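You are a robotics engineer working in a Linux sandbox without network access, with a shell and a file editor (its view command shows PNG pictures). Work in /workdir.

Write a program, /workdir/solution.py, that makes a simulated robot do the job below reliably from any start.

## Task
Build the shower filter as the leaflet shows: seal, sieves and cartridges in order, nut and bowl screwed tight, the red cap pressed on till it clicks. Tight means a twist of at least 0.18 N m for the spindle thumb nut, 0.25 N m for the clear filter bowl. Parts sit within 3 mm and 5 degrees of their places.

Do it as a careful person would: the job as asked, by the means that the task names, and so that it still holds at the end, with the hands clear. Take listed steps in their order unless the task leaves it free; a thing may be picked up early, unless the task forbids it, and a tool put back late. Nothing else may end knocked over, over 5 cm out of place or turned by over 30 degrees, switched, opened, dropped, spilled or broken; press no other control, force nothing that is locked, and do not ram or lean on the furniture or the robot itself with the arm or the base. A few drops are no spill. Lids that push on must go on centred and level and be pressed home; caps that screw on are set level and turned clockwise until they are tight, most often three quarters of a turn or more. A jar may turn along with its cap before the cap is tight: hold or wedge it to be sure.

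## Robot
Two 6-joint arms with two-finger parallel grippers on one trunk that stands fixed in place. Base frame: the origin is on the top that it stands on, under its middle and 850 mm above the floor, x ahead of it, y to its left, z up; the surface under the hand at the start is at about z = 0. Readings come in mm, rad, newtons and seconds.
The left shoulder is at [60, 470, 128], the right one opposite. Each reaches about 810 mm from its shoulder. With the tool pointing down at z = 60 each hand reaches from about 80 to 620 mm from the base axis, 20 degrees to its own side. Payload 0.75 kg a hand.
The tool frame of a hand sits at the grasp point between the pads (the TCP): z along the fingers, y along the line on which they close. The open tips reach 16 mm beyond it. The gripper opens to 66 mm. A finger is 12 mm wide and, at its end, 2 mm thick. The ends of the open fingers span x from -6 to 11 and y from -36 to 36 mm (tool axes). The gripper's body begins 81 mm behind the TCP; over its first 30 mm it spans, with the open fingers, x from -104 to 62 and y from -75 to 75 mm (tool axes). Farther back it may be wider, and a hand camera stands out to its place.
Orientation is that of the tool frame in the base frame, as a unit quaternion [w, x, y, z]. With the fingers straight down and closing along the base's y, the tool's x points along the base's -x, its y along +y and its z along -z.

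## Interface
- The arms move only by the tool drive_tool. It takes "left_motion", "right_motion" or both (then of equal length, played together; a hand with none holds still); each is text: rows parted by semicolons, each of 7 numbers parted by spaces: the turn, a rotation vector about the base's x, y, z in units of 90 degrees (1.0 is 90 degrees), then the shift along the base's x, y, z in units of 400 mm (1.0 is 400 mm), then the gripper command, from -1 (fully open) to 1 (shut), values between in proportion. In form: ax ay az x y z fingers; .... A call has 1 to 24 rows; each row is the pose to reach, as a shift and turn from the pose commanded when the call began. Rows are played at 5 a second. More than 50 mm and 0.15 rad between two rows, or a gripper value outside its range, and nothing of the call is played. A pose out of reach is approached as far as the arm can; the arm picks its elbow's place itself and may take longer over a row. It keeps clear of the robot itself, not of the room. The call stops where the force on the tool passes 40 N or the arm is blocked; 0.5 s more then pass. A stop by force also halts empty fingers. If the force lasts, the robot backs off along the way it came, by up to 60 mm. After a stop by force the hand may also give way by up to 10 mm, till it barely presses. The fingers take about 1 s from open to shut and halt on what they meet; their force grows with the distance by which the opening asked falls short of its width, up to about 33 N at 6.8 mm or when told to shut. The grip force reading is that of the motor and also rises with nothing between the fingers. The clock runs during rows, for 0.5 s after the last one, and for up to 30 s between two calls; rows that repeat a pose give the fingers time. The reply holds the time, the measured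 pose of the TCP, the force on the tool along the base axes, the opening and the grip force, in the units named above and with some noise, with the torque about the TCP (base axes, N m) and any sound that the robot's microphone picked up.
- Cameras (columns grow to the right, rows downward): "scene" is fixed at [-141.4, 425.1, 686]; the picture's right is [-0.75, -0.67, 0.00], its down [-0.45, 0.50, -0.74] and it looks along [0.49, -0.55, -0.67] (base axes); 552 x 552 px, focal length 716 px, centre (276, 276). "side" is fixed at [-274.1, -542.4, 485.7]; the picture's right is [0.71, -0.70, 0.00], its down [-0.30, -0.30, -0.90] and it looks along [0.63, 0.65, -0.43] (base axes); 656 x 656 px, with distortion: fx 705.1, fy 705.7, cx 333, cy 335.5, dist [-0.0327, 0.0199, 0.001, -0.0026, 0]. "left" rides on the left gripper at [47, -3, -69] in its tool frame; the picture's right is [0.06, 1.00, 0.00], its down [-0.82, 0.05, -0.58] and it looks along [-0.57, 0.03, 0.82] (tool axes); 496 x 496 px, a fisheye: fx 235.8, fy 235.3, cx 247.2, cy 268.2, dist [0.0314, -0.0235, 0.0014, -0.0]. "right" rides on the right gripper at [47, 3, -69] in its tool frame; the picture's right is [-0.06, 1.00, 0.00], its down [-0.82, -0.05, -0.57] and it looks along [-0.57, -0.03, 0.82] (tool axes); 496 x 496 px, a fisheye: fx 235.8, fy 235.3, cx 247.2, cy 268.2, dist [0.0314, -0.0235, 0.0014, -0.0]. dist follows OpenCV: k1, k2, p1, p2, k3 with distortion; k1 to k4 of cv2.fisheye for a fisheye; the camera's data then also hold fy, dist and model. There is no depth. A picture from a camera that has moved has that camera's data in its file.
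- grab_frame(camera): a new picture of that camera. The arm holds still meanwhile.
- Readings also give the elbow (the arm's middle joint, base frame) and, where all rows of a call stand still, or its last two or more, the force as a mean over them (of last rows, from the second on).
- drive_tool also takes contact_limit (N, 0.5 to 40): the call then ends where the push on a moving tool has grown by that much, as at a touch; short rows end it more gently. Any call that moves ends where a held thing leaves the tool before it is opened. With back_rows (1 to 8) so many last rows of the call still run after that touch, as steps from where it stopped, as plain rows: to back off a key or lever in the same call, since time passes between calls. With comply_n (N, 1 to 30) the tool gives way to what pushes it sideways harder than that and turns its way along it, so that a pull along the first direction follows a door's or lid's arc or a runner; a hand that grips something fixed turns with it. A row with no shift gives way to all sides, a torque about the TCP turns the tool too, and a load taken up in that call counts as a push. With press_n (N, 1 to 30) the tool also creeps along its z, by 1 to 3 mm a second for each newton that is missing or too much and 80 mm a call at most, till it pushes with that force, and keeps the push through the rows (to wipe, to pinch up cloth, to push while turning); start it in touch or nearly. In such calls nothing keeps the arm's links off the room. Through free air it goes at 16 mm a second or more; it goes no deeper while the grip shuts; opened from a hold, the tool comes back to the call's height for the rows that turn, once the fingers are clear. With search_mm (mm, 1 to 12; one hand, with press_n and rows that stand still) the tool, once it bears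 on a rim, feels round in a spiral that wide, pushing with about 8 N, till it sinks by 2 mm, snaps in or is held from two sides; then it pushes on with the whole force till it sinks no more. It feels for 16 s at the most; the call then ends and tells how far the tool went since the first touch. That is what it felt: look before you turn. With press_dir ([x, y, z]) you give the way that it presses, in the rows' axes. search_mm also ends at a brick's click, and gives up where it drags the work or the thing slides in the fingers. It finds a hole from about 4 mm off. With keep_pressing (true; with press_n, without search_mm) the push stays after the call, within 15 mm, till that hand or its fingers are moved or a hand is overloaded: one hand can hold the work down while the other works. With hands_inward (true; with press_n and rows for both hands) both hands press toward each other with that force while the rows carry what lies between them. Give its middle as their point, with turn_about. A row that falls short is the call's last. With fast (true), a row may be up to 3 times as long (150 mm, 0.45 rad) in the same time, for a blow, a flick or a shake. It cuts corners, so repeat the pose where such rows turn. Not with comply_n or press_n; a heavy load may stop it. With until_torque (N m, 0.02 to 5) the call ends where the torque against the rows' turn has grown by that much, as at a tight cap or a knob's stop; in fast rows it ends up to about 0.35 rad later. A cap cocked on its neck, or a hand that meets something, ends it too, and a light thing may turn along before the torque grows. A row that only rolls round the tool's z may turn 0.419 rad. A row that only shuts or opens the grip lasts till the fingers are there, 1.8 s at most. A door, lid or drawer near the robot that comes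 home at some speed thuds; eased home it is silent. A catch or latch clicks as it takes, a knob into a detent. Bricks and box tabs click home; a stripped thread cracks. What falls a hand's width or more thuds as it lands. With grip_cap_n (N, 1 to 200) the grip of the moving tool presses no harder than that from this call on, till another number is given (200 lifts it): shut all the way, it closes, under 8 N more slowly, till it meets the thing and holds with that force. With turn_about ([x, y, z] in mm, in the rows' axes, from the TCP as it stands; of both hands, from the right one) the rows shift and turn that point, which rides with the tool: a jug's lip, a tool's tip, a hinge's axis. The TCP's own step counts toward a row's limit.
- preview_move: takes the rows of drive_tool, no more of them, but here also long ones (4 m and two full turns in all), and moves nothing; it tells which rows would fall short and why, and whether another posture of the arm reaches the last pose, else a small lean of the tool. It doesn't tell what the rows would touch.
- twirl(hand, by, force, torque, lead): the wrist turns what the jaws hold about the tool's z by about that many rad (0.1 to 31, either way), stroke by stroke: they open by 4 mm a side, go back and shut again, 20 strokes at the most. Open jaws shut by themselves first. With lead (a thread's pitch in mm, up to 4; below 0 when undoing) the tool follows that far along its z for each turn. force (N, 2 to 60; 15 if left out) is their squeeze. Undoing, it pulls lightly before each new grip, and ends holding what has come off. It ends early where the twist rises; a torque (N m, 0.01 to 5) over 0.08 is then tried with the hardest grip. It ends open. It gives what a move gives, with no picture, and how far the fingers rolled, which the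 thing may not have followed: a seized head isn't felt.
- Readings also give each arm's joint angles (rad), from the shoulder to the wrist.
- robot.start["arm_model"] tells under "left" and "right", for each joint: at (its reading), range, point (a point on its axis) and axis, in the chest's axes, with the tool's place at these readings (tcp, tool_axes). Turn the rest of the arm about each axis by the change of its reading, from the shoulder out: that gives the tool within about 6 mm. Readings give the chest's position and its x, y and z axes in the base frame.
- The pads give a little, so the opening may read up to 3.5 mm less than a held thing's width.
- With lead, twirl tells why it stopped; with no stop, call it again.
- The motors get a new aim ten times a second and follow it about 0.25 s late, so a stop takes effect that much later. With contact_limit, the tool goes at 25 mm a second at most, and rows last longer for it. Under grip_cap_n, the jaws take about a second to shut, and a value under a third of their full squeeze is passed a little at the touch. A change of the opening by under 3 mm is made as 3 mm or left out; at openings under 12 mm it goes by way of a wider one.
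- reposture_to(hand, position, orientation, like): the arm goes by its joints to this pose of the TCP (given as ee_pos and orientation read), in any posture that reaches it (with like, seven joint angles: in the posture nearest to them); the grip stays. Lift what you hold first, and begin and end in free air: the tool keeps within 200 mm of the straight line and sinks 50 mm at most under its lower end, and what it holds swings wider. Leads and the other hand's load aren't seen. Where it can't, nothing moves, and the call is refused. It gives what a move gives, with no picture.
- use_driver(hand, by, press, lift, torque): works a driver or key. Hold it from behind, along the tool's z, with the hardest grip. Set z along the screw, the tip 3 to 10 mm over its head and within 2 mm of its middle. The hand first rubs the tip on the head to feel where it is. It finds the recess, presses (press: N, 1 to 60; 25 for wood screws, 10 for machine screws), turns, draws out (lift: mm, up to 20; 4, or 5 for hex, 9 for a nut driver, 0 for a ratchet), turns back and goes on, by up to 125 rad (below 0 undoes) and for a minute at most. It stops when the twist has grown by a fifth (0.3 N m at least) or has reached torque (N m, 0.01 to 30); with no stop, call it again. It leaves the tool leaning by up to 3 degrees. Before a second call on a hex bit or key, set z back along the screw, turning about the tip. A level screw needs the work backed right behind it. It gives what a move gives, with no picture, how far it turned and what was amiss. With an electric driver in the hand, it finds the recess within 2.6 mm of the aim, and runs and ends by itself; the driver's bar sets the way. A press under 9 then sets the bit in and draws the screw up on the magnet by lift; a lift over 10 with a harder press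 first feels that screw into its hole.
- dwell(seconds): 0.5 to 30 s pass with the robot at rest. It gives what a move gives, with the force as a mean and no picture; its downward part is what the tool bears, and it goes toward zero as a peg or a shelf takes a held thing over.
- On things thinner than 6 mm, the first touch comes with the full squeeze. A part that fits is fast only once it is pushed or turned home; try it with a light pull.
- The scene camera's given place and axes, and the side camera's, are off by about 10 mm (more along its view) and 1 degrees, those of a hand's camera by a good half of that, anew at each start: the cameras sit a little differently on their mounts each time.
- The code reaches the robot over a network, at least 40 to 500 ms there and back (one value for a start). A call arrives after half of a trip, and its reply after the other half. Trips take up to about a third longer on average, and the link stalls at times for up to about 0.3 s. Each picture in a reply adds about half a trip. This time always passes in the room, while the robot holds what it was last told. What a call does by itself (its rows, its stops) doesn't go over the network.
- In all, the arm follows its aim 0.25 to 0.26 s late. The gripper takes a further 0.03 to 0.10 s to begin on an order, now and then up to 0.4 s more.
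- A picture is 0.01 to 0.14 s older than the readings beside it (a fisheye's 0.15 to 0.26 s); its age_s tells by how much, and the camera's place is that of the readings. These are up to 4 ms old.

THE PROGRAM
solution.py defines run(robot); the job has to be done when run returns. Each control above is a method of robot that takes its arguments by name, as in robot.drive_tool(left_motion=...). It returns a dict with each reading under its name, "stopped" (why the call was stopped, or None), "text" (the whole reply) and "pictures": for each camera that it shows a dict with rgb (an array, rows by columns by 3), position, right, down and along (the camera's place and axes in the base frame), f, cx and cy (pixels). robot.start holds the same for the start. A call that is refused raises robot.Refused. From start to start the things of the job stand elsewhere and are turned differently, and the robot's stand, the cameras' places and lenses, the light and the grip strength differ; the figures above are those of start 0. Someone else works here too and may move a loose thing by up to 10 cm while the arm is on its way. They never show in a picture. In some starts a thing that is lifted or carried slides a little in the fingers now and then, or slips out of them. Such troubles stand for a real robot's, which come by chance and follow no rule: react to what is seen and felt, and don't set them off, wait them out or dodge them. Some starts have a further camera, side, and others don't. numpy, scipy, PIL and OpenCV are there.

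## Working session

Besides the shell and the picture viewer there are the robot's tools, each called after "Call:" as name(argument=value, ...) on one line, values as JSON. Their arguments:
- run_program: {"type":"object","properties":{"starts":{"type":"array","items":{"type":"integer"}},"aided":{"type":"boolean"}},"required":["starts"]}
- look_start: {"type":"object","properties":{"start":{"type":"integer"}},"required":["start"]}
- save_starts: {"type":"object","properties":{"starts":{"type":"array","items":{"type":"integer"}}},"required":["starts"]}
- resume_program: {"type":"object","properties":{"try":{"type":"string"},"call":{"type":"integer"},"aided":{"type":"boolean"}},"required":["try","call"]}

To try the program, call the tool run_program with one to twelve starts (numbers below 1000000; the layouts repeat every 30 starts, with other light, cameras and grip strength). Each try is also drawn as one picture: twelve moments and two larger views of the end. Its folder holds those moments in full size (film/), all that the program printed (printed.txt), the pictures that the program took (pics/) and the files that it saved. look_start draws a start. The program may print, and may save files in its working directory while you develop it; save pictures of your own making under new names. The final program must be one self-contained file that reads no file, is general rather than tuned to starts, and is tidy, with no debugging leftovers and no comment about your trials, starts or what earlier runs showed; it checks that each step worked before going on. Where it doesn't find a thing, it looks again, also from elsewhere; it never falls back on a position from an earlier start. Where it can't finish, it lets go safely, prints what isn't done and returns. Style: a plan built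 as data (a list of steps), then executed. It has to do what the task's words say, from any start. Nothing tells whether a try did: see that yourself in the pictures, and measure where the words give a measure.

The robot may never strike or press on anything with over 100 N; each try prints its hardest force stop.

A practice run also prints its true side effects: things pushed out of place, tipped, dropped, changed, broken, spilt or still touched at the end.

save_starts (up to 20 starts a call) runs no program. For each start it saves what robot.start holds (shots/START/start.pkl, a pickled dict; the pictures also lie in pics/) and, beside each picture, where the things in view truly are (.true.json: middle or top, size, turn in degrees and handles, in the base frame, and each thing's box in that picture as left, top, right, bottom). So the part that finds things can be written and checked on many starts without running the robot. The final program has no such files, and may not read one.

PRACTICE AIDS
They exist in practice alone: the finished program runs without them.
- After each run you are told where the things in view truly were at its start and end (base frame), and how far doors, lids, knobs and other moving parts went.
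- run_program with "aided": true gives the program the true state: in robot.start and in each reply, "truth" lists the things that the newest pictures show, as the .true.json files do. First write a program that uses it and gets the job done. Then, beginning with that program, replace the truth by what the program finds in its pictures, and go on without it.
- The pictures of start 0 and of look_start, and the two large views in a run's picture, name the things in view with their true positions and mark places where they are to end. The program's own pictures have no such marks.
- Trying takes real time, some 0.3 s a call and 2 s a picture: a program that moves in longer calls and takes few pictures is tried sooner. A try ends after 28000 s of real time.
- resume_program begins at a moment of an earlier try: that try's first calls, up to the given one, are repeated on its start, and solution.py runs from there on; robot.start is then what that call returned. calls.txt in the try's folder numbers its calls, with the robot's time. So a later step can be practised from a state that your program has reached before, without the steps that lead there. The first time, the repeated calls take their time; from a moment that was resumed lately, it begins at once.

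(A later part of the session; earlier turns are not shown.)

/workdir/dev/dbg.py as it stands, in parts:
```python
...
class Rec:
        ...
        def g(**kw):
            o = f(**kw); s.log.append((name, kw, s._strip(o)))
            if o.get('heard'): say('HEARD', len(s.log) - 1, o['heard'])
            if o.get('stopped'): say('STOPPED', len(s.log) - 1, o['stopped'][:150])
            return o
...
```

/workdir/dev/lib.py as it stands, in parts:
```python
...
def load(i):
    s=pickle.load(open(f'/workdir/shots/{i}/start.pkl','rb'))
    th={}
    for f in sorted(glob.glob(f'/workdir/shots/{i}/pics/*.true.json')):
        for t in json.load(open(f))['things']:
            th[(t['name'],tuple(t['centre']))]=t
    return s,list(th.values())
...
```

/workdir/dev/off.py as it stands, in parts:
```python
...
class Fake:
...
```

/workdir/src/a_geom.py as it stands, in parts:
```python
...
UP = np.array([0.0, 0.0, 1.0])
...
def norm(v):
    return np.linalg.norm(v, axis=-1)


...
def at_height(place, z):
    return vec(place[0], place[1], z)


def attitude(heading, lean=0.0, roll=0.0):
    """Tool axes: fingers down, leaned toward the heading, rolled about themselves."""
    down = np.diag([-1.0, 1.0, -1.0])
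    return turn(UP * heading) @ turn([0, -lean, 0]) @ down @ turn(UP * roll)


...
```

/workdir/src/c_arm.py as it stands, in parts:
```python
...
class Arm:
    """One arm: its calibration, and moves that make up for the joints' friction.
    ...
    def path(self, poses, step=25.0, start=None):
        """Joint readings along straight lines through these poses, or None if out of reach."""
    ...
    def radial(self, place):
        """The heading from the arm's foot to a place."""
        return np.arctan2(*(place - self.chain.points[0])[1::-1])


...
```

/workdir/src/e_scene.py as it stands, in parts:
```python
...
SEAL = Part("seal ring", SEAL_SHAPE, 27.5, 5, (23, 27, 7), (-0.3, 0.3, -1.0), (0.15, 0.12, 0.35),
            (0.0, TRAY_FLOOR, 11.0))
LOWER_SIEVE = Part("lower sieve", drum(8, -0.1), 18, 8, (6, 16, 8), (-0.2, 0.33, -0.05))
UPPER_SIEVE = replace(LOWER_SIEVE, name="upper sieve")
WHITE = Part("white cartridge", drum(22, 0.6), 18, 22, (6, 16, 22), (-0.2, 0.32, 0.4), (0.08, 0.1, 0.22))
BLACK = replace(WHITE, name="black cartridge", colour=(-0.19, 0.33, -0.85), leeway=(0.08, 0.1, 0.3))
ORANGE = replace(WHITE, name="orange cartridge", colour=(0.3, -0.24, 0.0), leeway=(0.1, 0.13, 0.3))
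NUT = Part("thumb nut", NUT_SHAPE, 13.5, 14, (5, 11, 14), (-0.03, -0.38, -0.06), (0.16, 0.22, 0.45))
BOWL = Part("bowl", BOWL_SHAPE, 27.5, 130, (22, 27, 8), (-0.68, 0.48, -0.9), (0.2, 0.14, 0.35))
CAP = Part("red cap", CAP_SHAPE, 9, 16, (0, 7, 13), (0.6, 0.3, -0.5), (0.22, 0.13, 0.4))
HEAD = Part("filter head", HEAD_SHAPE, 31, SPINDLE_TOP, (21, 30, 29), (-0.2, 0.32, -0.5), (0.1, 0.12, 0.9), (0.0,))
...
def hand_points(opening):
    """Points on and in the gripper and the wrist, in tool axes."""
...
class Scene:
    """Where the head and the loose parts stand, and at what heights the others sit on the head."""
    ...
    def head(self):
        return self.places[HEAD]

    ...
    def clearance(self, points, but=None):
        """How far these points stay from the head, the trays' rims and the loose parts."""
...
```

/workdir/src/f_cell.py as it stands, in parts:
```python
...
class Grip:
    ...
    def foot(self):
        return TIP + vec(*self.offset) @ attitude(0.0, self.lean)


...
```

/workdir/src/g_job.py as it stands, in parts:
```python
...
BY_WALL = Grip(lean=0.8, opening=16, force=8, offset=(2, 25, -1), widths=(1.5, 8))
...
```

```bash
cd /workdir && cat src/g_job.py dev/dbg.py dev/off.py
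```

```text
# ---------------------------------------------------------------- the job

@dataclass
class Thread:
    """A way to screw a part down: the TCP's height, and the twist (N m) to end with."""

    height: float
    opening: float
    light_grip: float
    stroke: float
    strokes: int
    twist: float


@dataclass
class Step:
    """What to do with which part and how, the check, and the height of the part's foot after it."""

    text: str
    action: object
    check: object
    part: Part = None
    height: float = 0.0
    way: object = None


class Job(Cell):
    """The steps of building the filter, and their checks."""

    ATTEMPTS = 6

    def __init__(self, robot):
        super().__init__(robot)
        self.tight = set()

    def carry_out(self, step):
        """Do a step until its check holds; returns whether it did."""
        for attempt in range(self.ATTEMPTS):
            say('STEP', step.text, attempt)  # dbg
            try:
                if attempt:
                    self.recover()
                    if step.check(self, step):
                        return True
                step.action(self, step)
                if step.check(self, step):
                    return True
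                raise Mishap("the check shows that it has not worked")
            except (Mishap, self.robot.Refused) as trouble:
                print(f"{step.text}: {trouble}")
                say('MISHAP', trouble)  # dbg
        return False

    def stand_clear(self):
        """Leave nothing in the hands, and take them away from the work."""
        for attempt in range(3):
            try:
                if attempt or self.hold or min(arm.opening for arm in self.arms) < 60:
                    self.recover()
                for arm in self.arms:
                    self.park(arm)
                return
            except (Mishap, self.robot.Refused) as trouble:
                print(f"stand clear: {trouble}")

    def survey(self, _):
        self.calibrate()

    def knows_head(self, _):
        return HEAD in self.scene.places

    def carry_over(self, hold):
        """Carry a held part over the top of the head, with the other hand watching."""
        arm, scene = hold.arm, self.scene
        for _ in range(3):
            self.watch(self.other(arm), 110 if hold.grip.lean else 145)
            p, R = hold.pose(at_height(scene.head, scene.tallest + 14), attitude(self.facing(arm), hold.grip.lean))
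            self.travel(arm, p, R, hang=max(p[2] - scene.tallest - 14, 20))
            views = self.look_both(arm)
            hold.measure(views)
            if self.follow_head(views, hold.cover()):
                return R
        raise Mishap("the head does not show clearly")

    def line_up(self, hold, R, z, tolerance, bias=0.0):
        """Bring a held part's foot to this height on the head's axis; returns the tool pose for that."""
        arm = hold.arm
        for _ in range(4):
            arm.settle(*hold.pose(at_height(self.scene.head, z) + bias, R))
            views = self.look_both(arm)
            hold.measure(views)
            if not self.track_head(views, hold.cover()):
                raise Mishap("the head is no longer where it stood")
            miss = hold.place() - at_height(self.scene.head, z) - bias
            say('  off', miss, 'tilt', arm.pose()[1] @ hold.axis * 57.3)  # dbg
            if norm(miss[:2]) < tolerance and norm(arm.pose()[1] @ hold.axis - UP) < 0.04:
                break
        p, R = arm.pose()
        return p - miss, R

    def enter(self, hold, R, top, depths):
        """Line a part up over a pin whose top is this high, and ease it on to these depths.

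        Returns the tool pose that would have the part's foot at height zero.
        """
        arm = hold.arm
        for attempt in range(10):
            bias = flat(2.4 * attempt) * 1.0 * (attempt > 1)
            p, Rn = self.line_up(hold, R, top + 4, 0.8, bias)
            for depth in depths:
                arm.go((p - UP * (4 + depth), Rn), step=2, free=False)
                short = arm.pose()[0][2] - (p[2] - 4 - depth)
                state(arm, 'depth %g' % depth, p - UP * (4 + depth))  # dbg
                if arm.push() > 5.5 and short > 1:
                    break
            else:
                return p - UP * (top + 4), Rn
            arm.go((p + UP * 4, Rn), step=3, free=False)
        raise Mishap(f"the {hold.part.name} does not go on")

    def lower(self, hold, p, R, z):
        """Take a part down around the spindle to this height, from the pose for height zero."""
        start = hold.place()[2]
        for height in np.linspace(start, z, int((start - z) / 25) + 2)[1:]:
            hold.arm.go((p + UP * height, R), step=4)
            state(hold.arm, 'z %.0f' % height, p + UP * height)  # dbg

    def put_on_pin(self, step):
        """Thread a part onto the spindle or the bowl's nipple, and leave it at its height."""
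        top = SPINDLE_TOP if BOWL not in self.scene.fitted else self.scene.tallest
        hold = self.pick(step.part, step.way)
        self.right.heard = self.left.heard = ""
        p, R = self.enter(hold, self.carry_over(hold), top, (1, 4, 7))
        if step.height < top - 12:
            self.lower(hold, p, R, step.height + 7)
            hold.arm.go((p + UP * (step.height + 1.5), R), step=2, free=False)
        self.let_go(hold.arm, step.way.opening)

    def put_on_boss(self, step):
        """Take a wide part down over the spindle, and let it go centred on the head's threaded boss."""
        hold = self.pick(step.part, step.way)
        R = self.carry_over(hold)
        p, Rn = self.line_up(hold, R, SPINDLE_TOP + 7, 2.0)
        self.lower(hold, p - UP * (SPINDLE_TOP + 7), Rn, BOSS_TOP + 16)
        p, R = self.line_up(hold, R, BOSS_TOP + 7, 0.8)
        for drop in (4, 7):
            hold.arm.go((p - UP * drop, R), step=2, free=False)
            state(hold.arm, 'drop %g' % drop, p - UP * drop)  # dbg
        self.let_go(hold.arm, step.way.opening)

    def sits(self, step):
        """Whether both cameras show the part on the head, centred, level and at its height."""
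        scene, part = self.scene, step.part
        known = dict(scene.fitted)
        scene.fitted[part] = step.height
        try:
            views = self.inspect()
        finally:
            scene.fitted = known
        seat = at_height(scene.head, step.height)
        shape = part.shape + scene.assembly(but=part).cover().raised(-step.height)
        foot, axis, share = match(views, shape, seat, UP, lattice((1.6, 1.6, 9), 0.8), [1, 1, 3, 0.03, 0.03, 0.03])
        say('  sits', part.name, foot - seat, axis * 57.3, round(share, 2), [round(part.looks_right(view, foot), 2) for view in views])  # dbg
        truth(self.robot, 'head', part.name.split()[-1] if 'cartr' not in part.name else part.name[:5])  # dbg
        if share < 0.4 or norm((foot - seat)[:2]) > 2.5 or abs(foot[2] - seat[2] - 0.7) > 2.8 or norm(axis - UP) > 0.08:
            return False
        scene.fitted[part] = step.height
        scene.places.pop(part, None)
        return True

    def hold_head(self):
        """Clamp the head by a port with the left hand, so that it cannot turn along."""
        arm, scene = self.left, self.scene
        scene.find_ports(self.inspect())
        R, out = attitude(scene.ports, 0.9), -flat(scene.ports)
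        p = scene.head + UP * 25 + out * 49
        arm.spread(40)
        self.travel(arm, p + UP * 45 + out * 35, R)
        arm.settle(p + UP * 12, R, 0.7)
        arm.go((p, R), step=3, free=False)
        arm.set_fingers(0, 200)
        state(arm, 'holding, ports %.0f' % np.degrees(scene.ports), p)  # dbg
        if not 18 < arm.opening < 28:
            raise Mishap("the left hand has not got the head's port")

    def screw_tight(self, step):
        """Run a part down its thread with a light grip, then tighten it with a firm one."""
        arm, scene, thread = self.right, self.scene, step.way
        self.hold_head()
        R = attitude(scene.ports + np.pi, 0, -thread.stroke / 2)
        arm.spread(thread.opening)
        self.travel(arm, at_height(scene.head, scene.tallest + 35), R)
        if not self.track_head([arm.look()]):
            raise Mishap("the head is no longer where it stood")
        p, idle, snug = at_height(scene.head, thread.height), [0.05], False
        arm.go((p + UP * 25, R), (p + UP * 10, R), step=8)
        for _ in range(thread.strokes):
            if norm((arm.pose()[0] - p) * vec(1, 1, 0.7)) > 1.4:
                arm.settle(p, R)
            start = arm.q[5]
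            arm.set_fingers(0, 200 if snug else thread.light_grip)
            if abs(arm.opening - 2 * step.part.radius + 3) > 4:
                raise Mishap(f"the fingers have not got the {step.part.name}")
            if snug and self.wrench(arm, thread.twist + np.median(idle)):
                self.tight.add(step.part)
                break
            snug = not snug and not arm.roll(thread.stroke, until_torque=0.11)
            state(arm, 'rolled %.2f' % (arm.q[5] - start), p)  # dbg
            idle.append(np.clip(arm.twist(), 0.02, 0.12))
            arm.set_fingers(thread.opening)
            arm.roll(start - arm.q[5])
        self.let_go(arm, thread.opening)
        self.let_go(self.left, 44)

    def wrench(self, arm, twist):
        """Turn on by small steps; returns whether the twist came up to this."""
        twists = [0.0] * 3
        for _ in range(45):
            arm.roll(0.02)
            twists.append(arm.twist())
            if np.mean(twists[-3:]) > twist:
                break
        say('  twists', twist, np.round(twists[3:], 2).tolist(), arm.heard)  # dbg
        return np.mean(twists[-3:]) > twist

    def is_tight(self, step):
        return step.part in self.tight and self.sits(step)

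    def press_home(self, step):
        """Press on the cap with the shut fingertips, harder and harder, until it clicks."""
        arm, scene = self.right, self.scene
        if self.heard_click():
            return
        self.watch(self.left, 145)
        R = attitude(arm.radial(scene.head))
        p = at_height(scene.head, scene.tallest) - R @ vec(4, 0, 16.3)
        self.travel(arm, p + UP * 25, R)
        if not self.track_head(self.look_both(arm)):
            raise Mishap("the head is no longer where it stood")
        p = at_height(scene.head, scene.tallest) - R @ vec(4, 0, 16.3)
        arm.set_fingers(0, 200)
        arm.settle(p + UP * 5, R)
        for depth in range(0, 40, 2):
            arm.go((p - UP * depth, R), step=2, free=False)
            state(arm, 'press %d' % depth, p)  # dbg
            if self.heard_click() or arm.push() > 36:
                break
        arm.go((p + UP * 5, R), (p + UP * 30, R), step=5, free=False)

    def heard_click(self):
        return any(sound in arm.heard for arm in self.arms for sound in ("snap", "click"))

    def has_clicked(self, step):
        return self.heard_click() and self.sits(step)


BY_WALL = Grip(lean=0.8, opening=16, force=8, offset=(2, 25, -1), widths=(1.5, 8))
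BY_RIM = Grip(lean=0.6, opening=48, force=12, offset=(1, 0, -1.5), widths=(29, 38))
BY_KNURL = Grip(lean=0.6, opening=40, force=12, offset=(1, 0, -3), widths=(21, 29))
BY_BODY = Grip(lean=0.0, opening=66, force=15, offset=(8.7, 0, -85), widths=(46, 55))
BY_SKIRT = Grip(lean=0.6, opening=34, force=15, offset=(1, 0, -5), widths=(13, 20))
NUT_THREAD = Thread(height=148, opening=42, light_grip=12, stroke=2.4, strokes=24, twist=0.28)
BOWL_THREAD = Thread(height=143, opening=66, light_grip=7, stroke=1.6, strokes=18, twist=0.38)

PLAN = [
    Step("survey the table", Job.survey, Job.knows_head),
    Step("lay the seal on the head", Job.put_on_boss, Job.sits, SEAL, 30, BY_WALL),
    Step("stack the lower sieve", Job.put_on_pin, Job.sits, LOWER_SIEVE, 44, BY_RIM),
    Step("stack the white cartridge", Job.put_on_pin, Job.sits, WHITE, 52, BY_RIM),
    Step("stack the black cartridge", Job.put_on_pin, Job.sits, BLACK, 74, BY_RIM),
    Step("stack the orange cartridge", Job.put_on_pin, Job.sits, ORANGE, 96, BY_RIM),
    Step("stack the upper sieve", Job.put_on_pin, Job.sits, UPPER_SIEVE, 118, BY_RIM),
    Step("set the nut on the spindle", Job.put_on_pin, Job.sits, NUT, 133.5, BY_KNURL),
    Step("screw the nut tight", Job.screw_tight, Job.is_tight, NUT, 126, NUT_THREAD),
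    Step("set the bowl on the head", Job.put_on_boss, Job.sits, BOWL, 42.5, BY_BODY),
    Step("screw the bowl tight", Job.screw_tight, Job.is_tight, BOWL, 35, BOWL_THREAD),
    Step("set the red cap on the bowl", Job.put_on_pin, Job.sits, CAP, 157, BY_SKIRT),
    Step("press the red cap till it clicks", Job.press_home, Job.has_clicked, CAP, 156),
]


def run(robot):
    robot = Rec(robot)  # dbg
    job, undone = Job(robot), list(PLAN)
    while undone and job.carry_out(undone[0]):
        undone.pop(0)
        checkpoint(job, robot, 'cal' if len(undone) == len(PLAN) - 1 else 's%d' % (len(PLAN) - len(undone)))  # dbg
    job.stand_clear()
    print("Not done: " + "; ".join(step.text for step in undone) if undone else "The filter is built.")
    robot.dump()  # dbg
import pickle, builtins
class Rec:
    "records all calls for offline replay"
    def __init__(s, robot): s._r = robot; s.start = robot.start; s.Refused = robot.Refused; s.log = [('start', {}, s._strip(robot.start))]; s.notes = []
    def _strip(s, o): return {k: (v if k != 'pictures' else {c: {a: b for a, b in p.items() if a != 'rgb'} for c, p in v.items()}) for k, v in o.items()}
    def __getattr__(s, name):
        f = getattr(s._r, name)
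        def g(**kw):
            o = f(**kw); s.log.append((name, kw, s._strip(o)))
            if o.get('heard'): say('HEARD', len(s.log) - 1, o['heard'])
            if o.get('stopped'): say('STOPPED', len(s.log) - 1, o['stopped'][:150])
            return o
        return g
    def dump(s): pickle.dump(s.log, open('log.pkl', 'wb'))
_out = None
def say(*a):
    global _out
    if _out is None: _out = open('out.txt', 'w')
    builtins.print(*a, file=_out, flush=True)
np.set_printoptions(precision=1, suppress=True, linewidth=200)

class _P(pickle.Pickler):
    def persistent_id(s, o):
        if isinstance(o, Rec): return 'robot'
        if isinstance(o, np.ndarray) and o.size > 200000: return 'big'
    def reducer_override(s, o):
        if isinstance(o, type) and globals().get(o.__name__) is o: return (eval, (o.__name__,))
        return NotImplemented
def checkpoint(obj, robot, name):
    with open('ck_%s.pkl' % name, 'wb') as f: _P(f).dump(obj)
    say('CHECKPOINT', name, len(robot.log) - 1); robot.dump()
def restore(path, robot):
    class U(pickle.Unpickler):
        def persistent_load(s, pid): return robot if pid == 'robot' else None
        def find_class(s, m, n):
            if n == 'eval': return lambda k: globals()[k]
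            return super().find_class(m, n)
    j = U(open(path, 'rb')).load(); by = {p.name: p for p in (*PARTS, HEAD)}
    j.scene.places = {by[p.name]: f for p, f in j.scene.places.items()}; j.scene.fitted = {by[p.name]: z for p, z in j.scene.fitted.items()}; j.tight = {by[p.name] for p in j.tight}
    if j.hold: j.hold.part = by[j.hold.part.name]
    return j

def state(a, tag, p=None):
    say(' ', len(a.robot.log) - 1, a.name[0], tag, a.pose()[0] - (0 if p is None else p), 'F', np.array(a.reply[a.name + '_contact_force']), 'M', np.array(a.reply[a.name + '_moment']) * 100, 'w', a.opening, a.reply[a.name + '_grip_force'], a.reply['stopped'] or '', a.reply.get('heard') or '')
def truth(robot, *names):
    for n, kw, o in robot.log[::-1]:
        if o.get('pictures'):
            for t in o.get('truth', []):
                if any(k in t['name'] for k in names): say('   truth', t['name'], t['centre'], t['foot_top_z'], 'yaw', t['yaw'], 'tilt', t['tilt'], {k: v for k, v in t.items() if k not in ('name', 'centre', 'size', 'foot_top_z', 'yaw', 'tilt', 'box', 'boxes')} or '')
            break
import sys; sys.path.insert(0,'/workdir/dev')
import lib, glob, pickle, json
from lib import load, mont, save, plot
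for f in sorted(glob.glob('/workdir/src/*.py')): exec(compile(open(f).read(),f,'exec'))
np.set_printoptions(precision=2,suppress=True,linewidth=220)
class Fake:
    def __init__(s,start): s.start=start
def overlay(v,W,k=1,col=(255,0,255),im=None,dots=False):
    if im is None: im=cv2.resize(v.raw,None,fx=k,fy=k,interpolation=cv2.INTER_CUBIC)
    for w in W:
        uv=np.round(((v.pixels(w)+0.5)*k-0.5)*16).astype(np.int32)
        if dots:
            for p in uv: cv2.circle(im,tuple(int(x) for x in p),12,col,-1,cv2.LINE_AA,4)
        else: cv2.polylines(im,[uv],False,col,1,cv2.LINE_AA,4)
    return im
def replay(d):
    "returns start, arms, list of (hand, view, index in log), log"
    L=pickle.load(open(d+'/log.pkl','rb')); st=L[0][2]
    for c in st['pictures']: st['pictures'][c]['rgb']=cv2.imread(f'{d}/pics/000_{c}.png')[:,:,::-1].copy()
    fs=iter(sorted((f for f in glob.glob(d+'/pics/*.png') if '/000_' not in f),key=lambda f:int(f.split('/')[-1].split('_')[0])))
    A={h:Arm(Fake(st),h) for h in HANDS}; V=[]
    for h in HANDS: find_mount(A[h].view(st['pictures'][h]))
    for i,(n,kw,o) in enumerate(L[1:],1):
        if 'left_ee_pos' in o:
            for a in A.values(): a.read(o)
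        for c,p in o.get('pictures',{}).items():
            f=next(fs); assert f.endswith(c+'.png'); p['rgb']=cv2.imread(f)[:,:,::-1].copy()
            if c in A: v=A[c].view(p); v.call=i; v.truth=o.get('truth'); V.append(v)
    return st,A,V,L
def survey(d,n=10,upto=None):
    st,A,V,L=replay(d)
    for a in A.values(): a.read(st)
    V0=[A[h].view(st['pictures'][h]) for h in HANDS]
    for v in V0: v.q=v.arm.chain.zero.copy(); v.opening=st[v.arm.name+'_gripper_width']; v.update()
    S=Survey(A.values(),[find_tray(v,v.arm.side) for v in V0]); S.add(V0+V[:n],(30,20,12,6,3,2))
    for v in V[n:upto]: v.update(); S.add([v])
    for v in V: v.update()
    N={t['name']:np.array(t['centre']) for t in st['truth']} if 'truth' in st else None
    tomap=None
    if N:
        a,b=N['cartridge tray'],N['filter parts tray']; c,e=at_height(S.trays[0],6),at_height(S.trays[1],6)
        Rz=turn(UP*(np.arctan2(*(c-e)[1::-1])-np.arctan2(*(a-b)[1::-1]))); tomap=lambda p: Rz@(np.array(p)-(a+b)/2)+(c+e)/2
    return st,A,V,L,S,tomap
def upright(v,c,half,z0,z1,k=6,grid=10):
    "picture on the vertical plane through c facing the camera"
    n=unit(np.cross(at_height(c,0)-at_height(v.eye,0),UP))
    X,Z=np.meshgrid(np.arange(-half*k,half*k)/k,np.arange(z1*k,z0*k,-1)/k)
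    uv=v.pixels(at_height(c,0)+X[...,None]*n+Z[...,None]*UP).astype(np.float32)
    im=cv2.remap(v.raw,uv[...,0],uv[...,1],cv2.INTER_CUBIC)
    def to(P):
        m=np.cross(UP,n); d=P-v.eye; Q=v.eye+d*((at_height(c,0)-v.eye)@m/(d@m))[...,None]
        return np.stack([((Q-at_height(c,0))@n+half)*k,(z1-Q[...,2])*k],-1)
    if grid:
        for z in range(int(np.ceil(z0/grid))*grid,z1,grid):
            y=int((z1-z)*k); im[y-1:y,:12]=(255,0,255); cv2.putText(im,str(z),(14,y+4),0,.4,(255,0,255))
        for x in range(-(half//grid)*grid,half,grid): im[-10:,int((x+half)*k)]=(255,0,255)
    return im,to
def lines(im,to,W,col=(0,255,0)):
    for w in W: cv2.polylines(im,[np.round(to(w)*16).astype(np.int32)],False,col,1,cv2.LINE_AA,4)
    return im
def dims(items,shape,spread=(3,3,.3,1e-4,1e-4,1e-4),w0=2.):
    "items: list of (views, foot, axis); fit the pose of each and every line's radius and height"
    import copy; sh=copy.deepcopy(shape); sh.rims=[list(r) for r in sh.rims]; sh.walls=[list(w) for w in sh.walls]
    nl=len(sh.rims)+len(sh.walls); n=2*nl+6*len(items); x=np.zeros(n)
    pr=np.diag(np.r_[[w0]*(2*nl),np.tile(np.array(spread,float)**-2,len(items))])
    for reach in (2.5,2,2,1.5,1.5,1.5,1.5):
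        H=pr.copy(); b=pr@x; st=[[] for _ in range(nl)]
        for i,(vs,f0,a0) in enumerate(items):
            o=2*nl+6*i; foot=f0+x[o:o+3]; ax=turn(x[o+3:o+6])@a0
            for v in vs:
                P,Tn,shd,ln=sh.outline(foot,ax,v.eye); seen=v.shows(v.pixels(P))
                pl,sc,_=v.edges(P,Tn,reach,lambda a,b: colour_step(a,b,shd[:,None])); m,g=v.misses(P,pl); w=seen*sc**2/(sc**2+400)*cauchy(m,reach/3)/.5
                J=np.zeros((len(P),n)); r=np.arange(len(P)); d=P-foot; J[r,2*ln]=(g*unit(d-np.outer(d@ax,ax))).sum(1); J[r,2*ln+1]=g@ax; J[:,o:o+3]=g; J[:,o+3:o+6]=np.cross(d,g)
                H+=J.T*w@J; b+=J.T@(w*m)
                for k in range(nl): st[k]+=list(((sc>6)&(abs(m)<.8))[seen&(ln==k)])
        d=-np.linalg.solve(H,b); x+=d
        for k,r in enumerate(sh.rims): r[0]+=d[2*k]; r[1]+=d[2*k+1]
        for k,r in enumerate(sh.walls,len(sh.rims)): r[0]+=d[2*k]
    print(' rims',[(round(float(r[0]),1),round(float(r[1]),1)) for r in sh.rims],'walls',[round(float(w[0]),1) for w in sh.walls],'agree',[round(float(np.mean(s)),2) if s else None for s in st])
    return sh,x[2*nl:].reshape(-1,6)
def dots(im,to,v,shape,f,ax,col=(0,255,0)):
    P=shape.outline(f,ax,v.eye)[0]
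    for p in to(P[v.shows(v.pixels(P))]): cv2.circle(im,tuple(np.round(p).astype(int).tolist()),1,col,-1)
    return im
_d=open('/workdir/dev/dbg.py').read(); exec(_d); 
def say(*a): pass
np.set_printoptions(precision=2,suppress=True,linewidth=220)
def views_of(d,ck=None):
    "views of a (resumed) run with the calibration of a checkpoint"
    L=pickle.load(open(d+'/log.pkl','rb')); j=restore(ck or d+'/ck_cal.pkl',None); A={a.name:a for a in j.arms}; V=[]
    fs=sorted(glob.glob(d+'/pics/*.png'),key=lambda f:int(f.split('/')[-1].split('_')[0])); n=sum(len(o.get('pictures',{})) for _,_,o in L[1:]); fs=iter(fs[len(fs)-n:])
    for i,(n,kw,o) in enumerate(L[1:],1):
        if 'left_ee_pos' in o:
            for a in A.values(): a.read(o)
        for c,p in o.get('pictures',{}).items():
            f=next(fs); assert f.endswith(c+'.png'); p['rgb']=cv2.imread(f)[:,:,::-1].copy()
            if c in A: v=A[c].view(p); v.call=i; v.truth=o.get('truth'); v.file=f.split('/')[-1]; V.append(v)
    return j,V,L
def crop(v,items,half=80,k=4,at=None):
    "items: (shape, foot, axis); enlarged crop with the outlines' points"
    P=np.vstack([s.outline(f,a,v.eye)[0] for s,f,a in items]); uv=v.pixels(P); c=(uv.min(0)+uv.max(0))/2 if at is None else v.pixels(at)
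    im=cv2.warpAffine(v.raw,np.array([[k,0,(half-c[0])*k],[0,k,(half-c[1])*k]],float),(2*half*k,2*half*k),flags=cv2.INTER_CUBIC)
    for p,ok in zip((uv-c+half)*k,v.shows(uv)): cv2.circle(im,tuple(np.round(p).astype(int).tolist()),1,(0,255,0) if ok else (255,0,0),-1)
    cv2.putText(im,getattr(v,'file',''),(4,14),0,.45,(255,255,0)); return im
def sheet(name,ims,cols):
    while len(ims)%cols: ims.append(ims[0]*0)
    cv2.imwrite('/workdir/v/'+name+'.png',np.vstack([np.hstack(ims[i:i+cols]) for i in range(0,len(ims),cols)])[:,:,::-1])
```

```bash
cd /workdir && ls runs | tail -8; ls runs/035_start0 runs/035_start0/film; sed -n 1,70p runs/035_start0/out.txt | cut -c1-220
```

```text
030_start3
031_start3
032_start3
033_start3
034_start3
035_start0
035_start10
035_start9
runs/035_start0:
calls.txt
ck_cal.pkl
ck_s10.pkl
ck_s11.pkl
ck_s12.pkl
ck_s13.pkl
ck_s2.pkl
ck_s3.pkl
ck_s4.pkl
ck_s5.pkl
ck_s6.pkl
ck_s7.pkl
ck_s8.pkl
ck_s9.pkl
film
film.png
log.pkl
out.txt
pics
printed.txt
solution.py

runs/035_start0/film:
00_0s.png
01_55s.png
02_91s.png
03_149s.png
04_237s.png
05_341s.png
06_524s.png
07_683s.png
08_844s.png
09_1040s.png
10_1220s.png
11_1449s.png
STEP survey the table 0
trays [[ 290.1  166.4    1.5]
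 [ 289.4 -245.5    1.6]] [170, 186, 188, 98, 177, 131, 161, 185, 126, 172, 119, 174]
   find filter head 0.61 [318.9 -79.9   0. ] 5
   find seal ring 0.92 [ 254.3 -289.9   11. ] 4
   find lower sieve 0.27 [ 349.6 -255.8    4. ] 3
   find white cartridge 0.31 [ 455.5 -168.4    4. ] 4
   find black cartridge 0.29 [ 332.1 -206.     0. ] 3
   find orange cartridge 0.0 None 1
   find upper sieve 0.27 [ 349.6 -255.8    4. ] 3
   find thumb nut 0.89 [ 249.9 -201.3    0. ] 5
   find bowl 0.18 [ 339.  -178.2    4. ] 5
   find red cap 0.76 [ 329.1 -291.1    4. ] 2
   find lower sieve 0.9 [327.7 134.9   0. ] 4
   find white cartridge 0.71 [253.5 105.8   4. ] 4
   find black cartridge 0.82 [256.9 229.4   0. ] 2
   find orange cartridge 0.8 [255.8 167.5   4. ] 2
   find upper sieve 0.83 [328.  195.5   4. ] 3
   find bowl 0.09 [246.6 231.6   4. ] 5
   find filter head 0.6 [318.7 -80.2   0. ] 6
   find seal ring 0.95 [ 254.3 -289.9   11. ] 2
   find thumb nut 0.82 [ 250.2 -200.2    0. ] 2
   find bowl 0.53 [ 322.5 -205.7    4. ] 5
   find red cap 0.96 [ 329.3 -291.     4. ] 2
   find lower sieve 0.81 [328.4 136.6   0. ] 2
   find white cartridge 0.69 [253.8 105.7   4. ] 2
   find black cartridge 0.87 [257.3 230.8   0. ] 2
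   find orange cartridge 0.8 [255.4 167.8   4. ] 2
   find upper sieve 0.73 [328.1 195.7   4. ] 2
   find filter head 0.7 [318.5 -80.5   0. ] 2
   find seal ring 0.79 [ 254.2 -290.2   11. ] 2
   find thumb nut 0.84 [ 250.7 -198.9    0. ] 2
   find bowl 0.73 [ 322.4 -205.9    4. ] 2
   find red cap 0.98 [ 329.3 -290.8    4. ] 2
   find lower sieve 0.77 [328.4 134.9   0. ] 2
   find white cartridge 0.8 [253.9 106.2   4. ] 2
   find black cartridge 0.88 [257.5 229.3   0. ] 2
   find orange cartridge 0.78 [255.4 167.1   4. ] 2
   find upper sieve 0.83 [329.9 196.1   0. ] 2
   head [319.  -79.2  -0. ] moved [ 0.5  1.3 -0. ] 0.66
places {'filter head': array([319. , -79.2,   0. ]), 'seal ring': array([ 254.2, -290.2,   11. ]), 'thumb nut': array([ 250.7, -198.9,    0. ]), 'red cap': array([ 329.3, -290.8,    4. ]), 'lower sieve': array([328.4, 13
CHECKPOINT cal 46
STEP lay the seal on the head 0
   find bowl 0.61 [ 321.3 -204.9    4. ] 6
   find red cap 0.96 [ 329.4 -289.9    4. ] 2
   find seal ring 0.73 [ 254.1 -289.    11. ] 2
  close up seal ring [ 253.4 -288.5   11. ] [-0.7  0.5  0. ] 0.62
  57 r down [0.5 0.3 0.8] F [0.2 1.3 2.5] M [-7. -1. -7.] w 15.7 0.0  
  59 r shut [0.7 0.6 1. ] F [ 0.2 -0.3 -0.1] M [12.  6.  0.] w 4.3 4.6  
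   in hand [10.6 25.3 14.9] change [ 1.7  0.3 -3.7] [ 0.  -0.8 -0. ] 0.85 4.3
   in hand [10.7 25.2 14.8] change [ 0.1 -0.  -0.1] [-0.1 -0.2  0.1] 0.64 4.3
   head [319.  -79.7  -0.3] moved [-0.1 -0.5 -0.3] 0.63
   in hand [10.4 25.4 15.4] change [-0.3  0.2  0.6] [ 0.2  0.  -0.2] 0.72 4.3
   head [318.8 -79.9  -0. ] moved [-0.1 -0.2 -0. ] 0.64
  off [ 0.7  0.2 -1.1] tilt [-0.1  0.1 57.3]
  76 r z 126 [-0.1  0.6  0.3] F [0.  0.2 2.8] M [-10.   3. -11.] w 4.3 4.8  
  77 r z 104 [-1.  -0.1  1.6] F [-0.4  1.3  1.9] M [-9.  0. -7.] w 4.3 4.6  
  78 r z 82 [-0.8  0.7 -0.2] F [0.8 0.7 2. ] M [-11.   6.  -9.] w 4.3 5.1  
  79 r z 60 [0.3 1.2 4.7] F [-1.7 -0.3  7.2] M [-52.   6.  -7.] w 4.3 4.7  
STOPPED 87 stopped in row 7 (right hand): the force on the tool passed its limit at 46 N (the readings are from after the stop); the commanded pose is now the me
MISHAP stopped in row 7 (right hand): the force on the tool passed its limit at 46 N (the readings are from after the stop); the commanded pose is now the measured one
STEP lay the seal on the head 1
   head [318.9 -79.3   0.4] moved [0.  0.5 0.4] 0.57
  sits seal ring [-1.9 -1.7  1.6] [ 1.6  2.2 57.2] 0.43 [np.float64(0.15), np.float64(0.23)]
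   truth filter head [321.0, -82.0, 71.0] [0.0, 142.0] yaw -84.0 tilt 0 
   truth seal ring [254.0, -299.0, 14.0] [11.0, 16.0] yaw -87.0 tilt 0 
   find bowl 0.57 [ 328.7 -202.8    4. ] 6
   find red cap 0.93 [ 337.7 -287.2    0. ] 2
   find seal ring 0.68 [ 253.3 -296.3   11. ] 2
  close up seal ring [ 253.2 -296.9   11. ] [-0.1 -0.7  0. ] 0.56
```

```bash
cd /workdir && sed -n 70,125p runs/035_start0/out.txt | cut -c1-220; sed -n 76,92p runs/035_start0/calls.txt | cut -c1-250; ls runs/035_start0/pics | head -50 | tr '\n' ' '
```

```text
  close up seal ring [ 253.2 -296.9   11. ] [-0.1 -0.7  0. ] 0.56
  123 r down [ 0.  -0.2 -0.3] F [0.7 0.8 1.6] M [-9.  3. -3.] w 15.1 0.1  
  125 r shut [ 1.8 -0.2  1.1] F [-1.7  0.1  0. ] M [6. 0. 7.] w 3.2 11.2  
   in hand [11.2 25.1 15.1] change [ 1.5  0.1 -3.2] [ 0.1 -0.8 -0.1] 0.86 3.2
   in hand [10.9 25.2 15.7] change [-0.3  0.1  0.7] [ 0.4  0.2 -0.4] 0.68 3.2
   head [319.  -79.8  -0.3] moved [ 0.1 -0.5 -0.3] 0.66
   in hand [10.7 25.2 16. ] change [-0.1  0.   0.3] [-0.   0.1  0. ] 0.74 3.2
   head [318.9 -79.8  -0.1] moved [-0.   0.1 -0.1] 0.61
  off [ 0.1  0.  -1.5] tilt [-0.   0.2 57.3]
  144 r z 126 [-0.9  0.7  0. ] F [-0.5  1.   1.8] M [-6.  4. -4.] w 3.2 11.3  
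  145 r z 104 [-0.7  0.5  0. ] F [-0.1  1.1  2.5] M [-8.  1. -9.] w 3.2 10.7  
  146 r z 82 [-0.4  0.3  0.6] F [-1.   0.7  2.1] M [-9.  3. -9.] w 3.2 11.5  
  147 r z 60 [0.4 0.9 3.7] F [-1.9  0.7  6.1] M [-55.  -2. -24.] w 3.2 11.0  
STOPPED 155 stopped in row 12 (right hand): the force on the tool passed its limit at 40 N (the readings are from after the stop); the commanded pose is now the m
MISHAP stopped in row 12 (right hand): the force on the tool passed its limit at 40 N (the readings are from after the stop); the commanded pose is now the measured one
STEP lay the seal on the head 2
   head [319.  -79.4   0.3] moved [0.1 0.3 0.3] 0.56
  sits seal ring [-0.  -0.6  0.4] [-0.  -0.9 57.3] 0.43 [np.float64(0.23), np.float64(0.23)]
   truth filter head [321.0, -81.0, 71.0] [0.0, 142.0] yaw -84.0 tilt 0 
   truth seal ring [256.0, -296.0, 14.0] [11.0, 16.0] yaw -85.0 tilt 0 
CHECKPOINT s2 177
STEP stack the lower sieve 0
   find white cartridge 0.65 [254.3 105.9   4. ] 2
   find lower sieve 0.81 [327.9 133.7   0. ] 2
  close up lower sieve [327.4 135.1   4. ] [-0.5  1.4  4. ] 0.82
  190 l down [-0.1 -0.3 -0.3] F [ 0.8 -0.7  1.7] M [  1.  13. -12.] w 48.1 0.0  
  192 l shut [-0.2 -0.6  0.3] F [ 1.7 -1.1  0.4] M [ 0.  5. -2.] w 32.7 9.8  
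   in hand [ 9.6 -0.1 16.7] change [ 0.3 -0.1 -1. ] [ 0.3  0.2 -0.2] 0.95 32.7
   in hand [10.  -0.2 15.8] change [ 0.4 -0.1 -0.9] [-0.5 -0.3  0.4] 0.82 32.7
   head [320.2 -78.6  -1.2] moved [ 1.2  0.9 -1.2] 0.46
   in hand [10.  -0.2 15.8] change [-0. -0. -0.] [-0.5  0.2  0.3] 0.87 32.7
   head [318.7 -79.2  -0. ] moved [-1.5 -0.7 -0. ] 0.5
  off [1.2 1.1 1. ] tilt [ 0.4 -0.2 57.3]
   in hand [10.1 -0.2 15.6] change [ 0.  -0.  -0.1] [ 0.1 -0.  -0.1] 0.86 32.7
   head [318.6 -79.4   0.1] moved [-0.1 -0.2  0.1] 0.48
  off [-0.3  0.1  0.1] tilt [ 0.   0.1 57.3]
  217 l depth 1 [0.7 0.8 1.1] F [ 0.6 -2.4  1.2] M [13.  5.  1.] w 32.7 9.7  
  218 l depth 4 [0.2 0.6 2. ] F [-0.4  1.5  1.3] M [13.  7. -3.] w 32.7 10.0  
  219 l depth 7 [0.1 0.5 2.1] F [-0.7 -0.7  3. ] M [13.  6. -2.] w 32.7 9.8  
  220 l z 116 [0.4 1.  4. ] F [ 0.7 -1.5  1.8] M [ 5. -1. -5.] w 32.7 9.2  
  221 l z 94 [0.4 0.  1. ] F [ 0.5 -0.3  0.7] M [16.  6.  0.] w 32.7 10.1  
  222 l z 73 [ 0.4 -0.4  2.1] F [ 0.8 -1.   1.9] M [16.  9. -1.] w 32.7 10.0  
  223 l z 51 [0.8 0.5 0.6] F [ 0.2 -1.4  2.2] M [13.  0.  1.] w 32.7 9.9  
   head [319.1 -79.1   0.9] moved [0.5 0.3 0.9] 0.57
  sits lower sieve [ 0.2 -0.1  1.1] [ 0.4  0.1 57.3] 0.69 [np.float64(0.82), np.float64(0.43)]
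   truth filter head [321.0, -81.0, 71.0] [0.0, 142.0] yaw -84.0 tilt 0 
   truth sieve disc [331.0, 195.0, 8.0] [4.0, 12.0] yaw -92.0 tilt 0 
   truth sieve disc [321.0, -81.0, 48.0] [44.0, 52.0] yaw -87.0 tilt 0 
CHECKPOINT s3 232
STEP stack the white cartridge 0
   find filter head 0.57 [319.5 -81.8   0. ] 6
   find white cartridge 0.73 [253.8 106.2   4. ] 2
  close up white cartridge [254.3 106.2   4. ] [ 0.5 -0.   0. ] 0.61
  243 l down [ 0.7 -0.   0.7] F [0.7 0.1 2.3] M [ 2.  9. -9.] w 47.8 0.1  
  245 l shut [1.  0.3 0.4] F [ 0.5 -0.9  0.4] M [-2.  5. -2.] w 35.1 10.0  
   in hand [ 8.1  0.  18.2] change [-0.5  0.  -0.2] [ 0.1  0.1 -0. ] 0.92 35.1
76 106.4 s drive_tool
77 108.1 s drive_tool
78 109.9 s drive_tool
79 111.7 s drive_tool
80 114.6 s drive_tool
81 117.6 s drive_tool
82 120.5 s drive_tool
83 123.5 s drive_tool
84 126.4 s drive_tool
85 129.4 s drive_tool
86 132.3 s drive_tool
87 134.2 s drive_tool
88 135.3 s drive_tool
89 136.2 s reposture_to
90 136.9 s drive_tool
91 138.0 s drive_tool
92 140.2 s drive_tool
000_left.json 000_left.png 000_right.json 000_right.png 000_scene.json 000_scene.png 000_side.json 000_side.png 007_left.json 007_left.png 010_left.json 010_left.png 014_left.json 014_left.png 019_left.json 019_left.png 023_left.json 023_left.png 028_right.json 028_right.png 031_right.json 031_right.png 035_right.json 035_right.png 038_right.json 038_right.png 042_right.json 042_right.png 047_left.json 047_left.png 050_right.json 050_right.png 053_left.json 053_left.png 055_right.json 055_right.png 059_right.json 059_right.png 062_right.json 062_right.png 076_right.json 076_right.png 080_right.json 080_right.png 082_left.json 082_left.png 089_right.json 089_right.png 091_left.json 091_left.png 
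```

View /workdir/runs/035_start0/film.png

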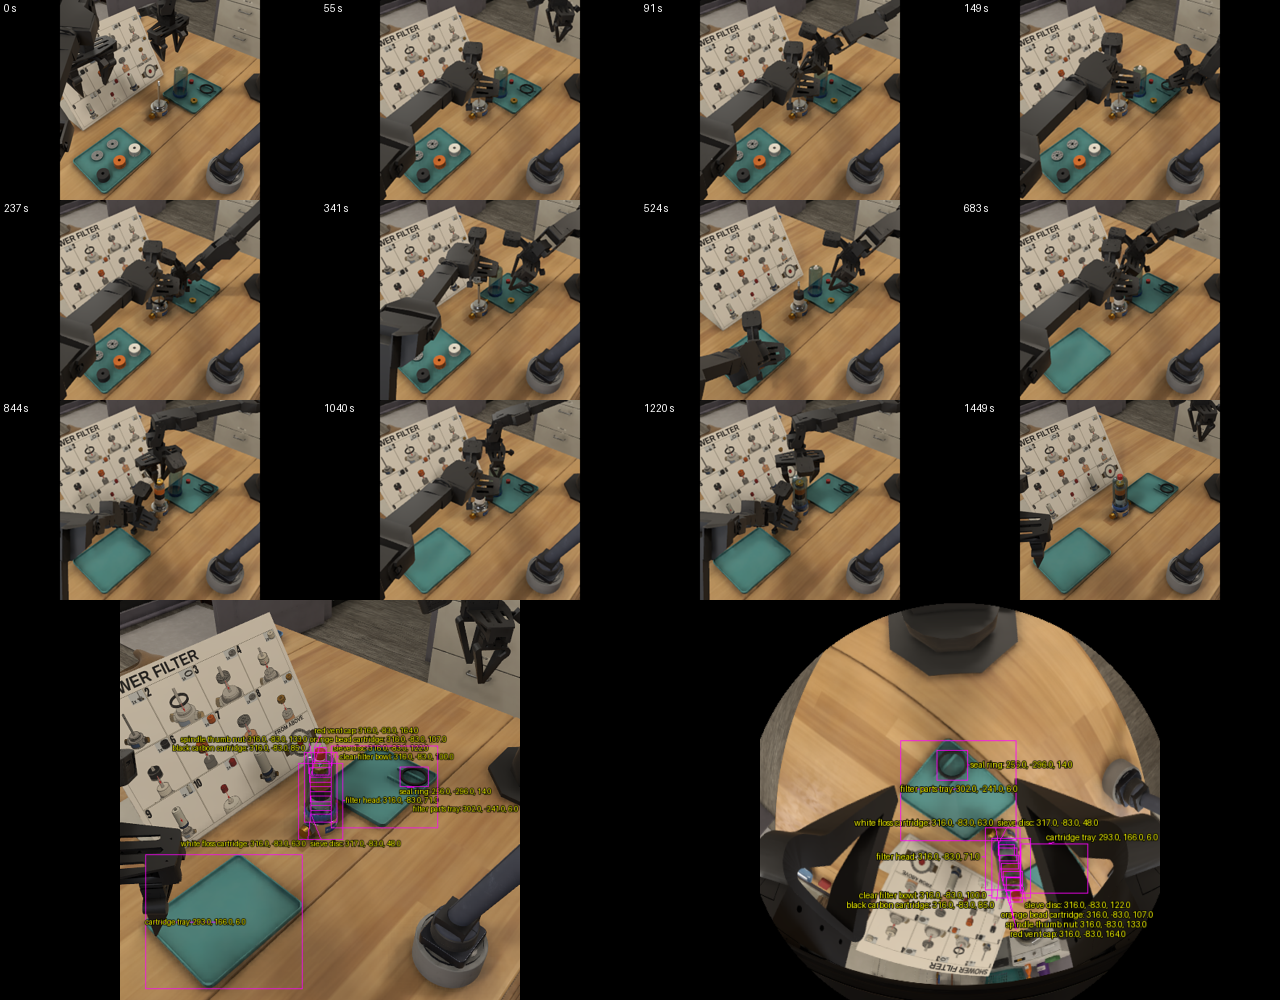

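```bash
cd /workdir && cat > dev/clear.py <<'E'
from off import *
import sys
NM={'seal ring':SEAL,'clear filter bowl':BOWL,'red vent cap':CAP,'spindle thumb nut':NUT,'white floss cartridge':WHITE,'black carbon cartridge':BLACK,'orange bead cartridge':ORANGE,'filter head':HEAD}
def true_scene(s):
    st=pickle.load(open(f'/workdir/shots/{s}/start.pkl','rb')); T={}
    for f in sorted(glob.glob(f'/workdir/shots/{s}/pics/000_*.true.json')):
        for t in json.load(open(f))['things']: T[(t['name'],tuple(t['centre']))]=t
    T=list(T.values()); trays=[]
    sc=Scene(); sv=[LOWER_SIEVE,UPPER_SIEVE]
    for t in T:
        c=np.array(t['centre'],float)
        if 'tray' in t['name']: trays.append([c[0],c[1],np.radians(t['yaw'])])
        elif t['name'] in NM: sc.places[NM[t['name']]]=at_height(c,t['foot_top_z'][0])
        elif 'sieve' in t['name']: sc.places[sv.pop(0)]=at_height(c,4)
        if t['name']=='filter head': sc.ports=np.radians(t['yaw'])
    sc.trays=trays
    return st,sc
if __name__=='__main__':
  for s in range(30):
    st,sc=true_scene(s); arm=Arm(Fake(st),'right'); g=BY_WALL; out=[]
    for sw in (-1.6,-1.3,-1.0,-0.7,-0.4,-0.1,0.2,0.5,0.8):
        R=attitude(arm.radial(sc.head)+sw,g.lean); p=at_height(sc.head,44)-R@g.foot()
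        pts=p+hand_points(16)@R.T; pts=pts[norm((pts-sc.head)[:,:2])>60]
        del_=sc.places[SEAL]
        ok=arm.path([(p+UP*115,R),(p,R)]) is not None
        out.append('%4.0f%s'%(sc.clearance(pts,but=HEAD),' ' if ok else 'x'))
    print(s,sc.head[:2],sc.places[BOWL][:2],'%.2f'%arm.radial(sc.head),' '.join(out))
E
cd dev && python3 clear.py
```

```text
0 [321. -82.] [ 323. -207.] 0.98   51    38    19     4   -16   -23   -20   -22   -23 
1 [278. -45.] [ 332. -220.] 1.10   60    62    59    45    41    13    -4     6     6 
2 [278. -42.] [ 332. -220.] 1.10   52    62    60    45    44    14    -1     6     7 
3 [279. -63.] [ 333. -216.] 1.08   62    56    46    37    26     3   -23    -5    -4 
4 [269. -73.] [ 278. -206.] 1.09   50    38    19     3   -19   -23   -20   -23   -25 
5 [230. -46.] [ 279. -205.] 1.19   62    55    45    36    19   -10    -9    -4    -3 
6 [281. -85.] [ 332. -220.] 1.05   55    55    42    27    11    -7   -21   -24   -14 
7 [185. -82.] [ 232. -220.] 1.26   55    45    30    16    -2   -26   -20   -13   -13 
8 [318. -90.] [ 332. -220.] 0.97   55    44    27    10    -9   -21   -19   -25   -20 
9 [201. -33.] [ 232. -170.] 1.26   53    38    23     5   -14   -23   -21   -16   -22 
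10 [273. -73.] [ 332. -220.] 1.08   62    55    45    36    24     4   -23   -10    -5 
11 [304. -86.] [ 332. -220.] 1.00   57    49    35    16    -1   -23   -21   -24   -21 
12 [318. -75.] [ 332. -220.] 0.99   53    49    32    16     1   -22   -24   -14   -13 
13 [278. -70.] [ 331. -213.] 1.07   58    55    45    29    17    -3   -20   -15    -5 
14 [326. -77.] [ 332. -220.] 0.98   54    46    27    14    -4   -23   -22   -15   -16 
15 [188. -39.] [ 232. -170.] 1.28   55    40    27     8   -10   -21   -24   -18   -20 
16 [224. -44.] [ 282. -220.] 1.20   62    62    58    45    36     4     1     6     6 
17 [280. -45.] [ 335. -210.] 1.09   55    62    52    45    35     9   -14    -2     6 
18 [313. -74.] [ 323. -202.] 1.00   54    38    25     5   -16   -23   -24   -20   -24 
19 [306. -92.] [ 332. -220.] 0.99   55    49    31    16    -6   -23   -26   -21   -25 
20 [206. -46.] [ 274. -217.] 1.24   62    62    50    45    37     6     1     6     6 
21 [292. -48.] [ 332. -220.] 1.07   48    62    53    45    32     3    -5     5     6 
22 [290. -78.] [ 330. -209.] 1.04   55    50    38    19     3   -17   -22   -23   -18 
23 [284. -56.] [ 332. -220.] 1.07   58    62    50    43    31     4   -13    -3     3 
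24 [282. -96.] [ 332. -220.] 1.04   55    50    38    26     5   -13   -24   -25   -21 
25 [294. -64.] [ 327. -209.] 1.05   56    51    38    23     8   -16   -19   -13    -9 
26 [298. -90.] [ 332. -220.] 1.01   55    49    37    16     0   -19   -20   -24   -19 
27 [283. -81.] [ 332. -220.] 1.05   59    55    42    27    13    -7   -21   -19   -11 
28 [178. -31.] [ 230. -167.] 1.31   55    45    29    15    -3   -24   -22   -12   -13 
29 [304. -84.] [ 332. -220.] 1.01   59    49    36    16     0   -21   -22   -22   -19 
```

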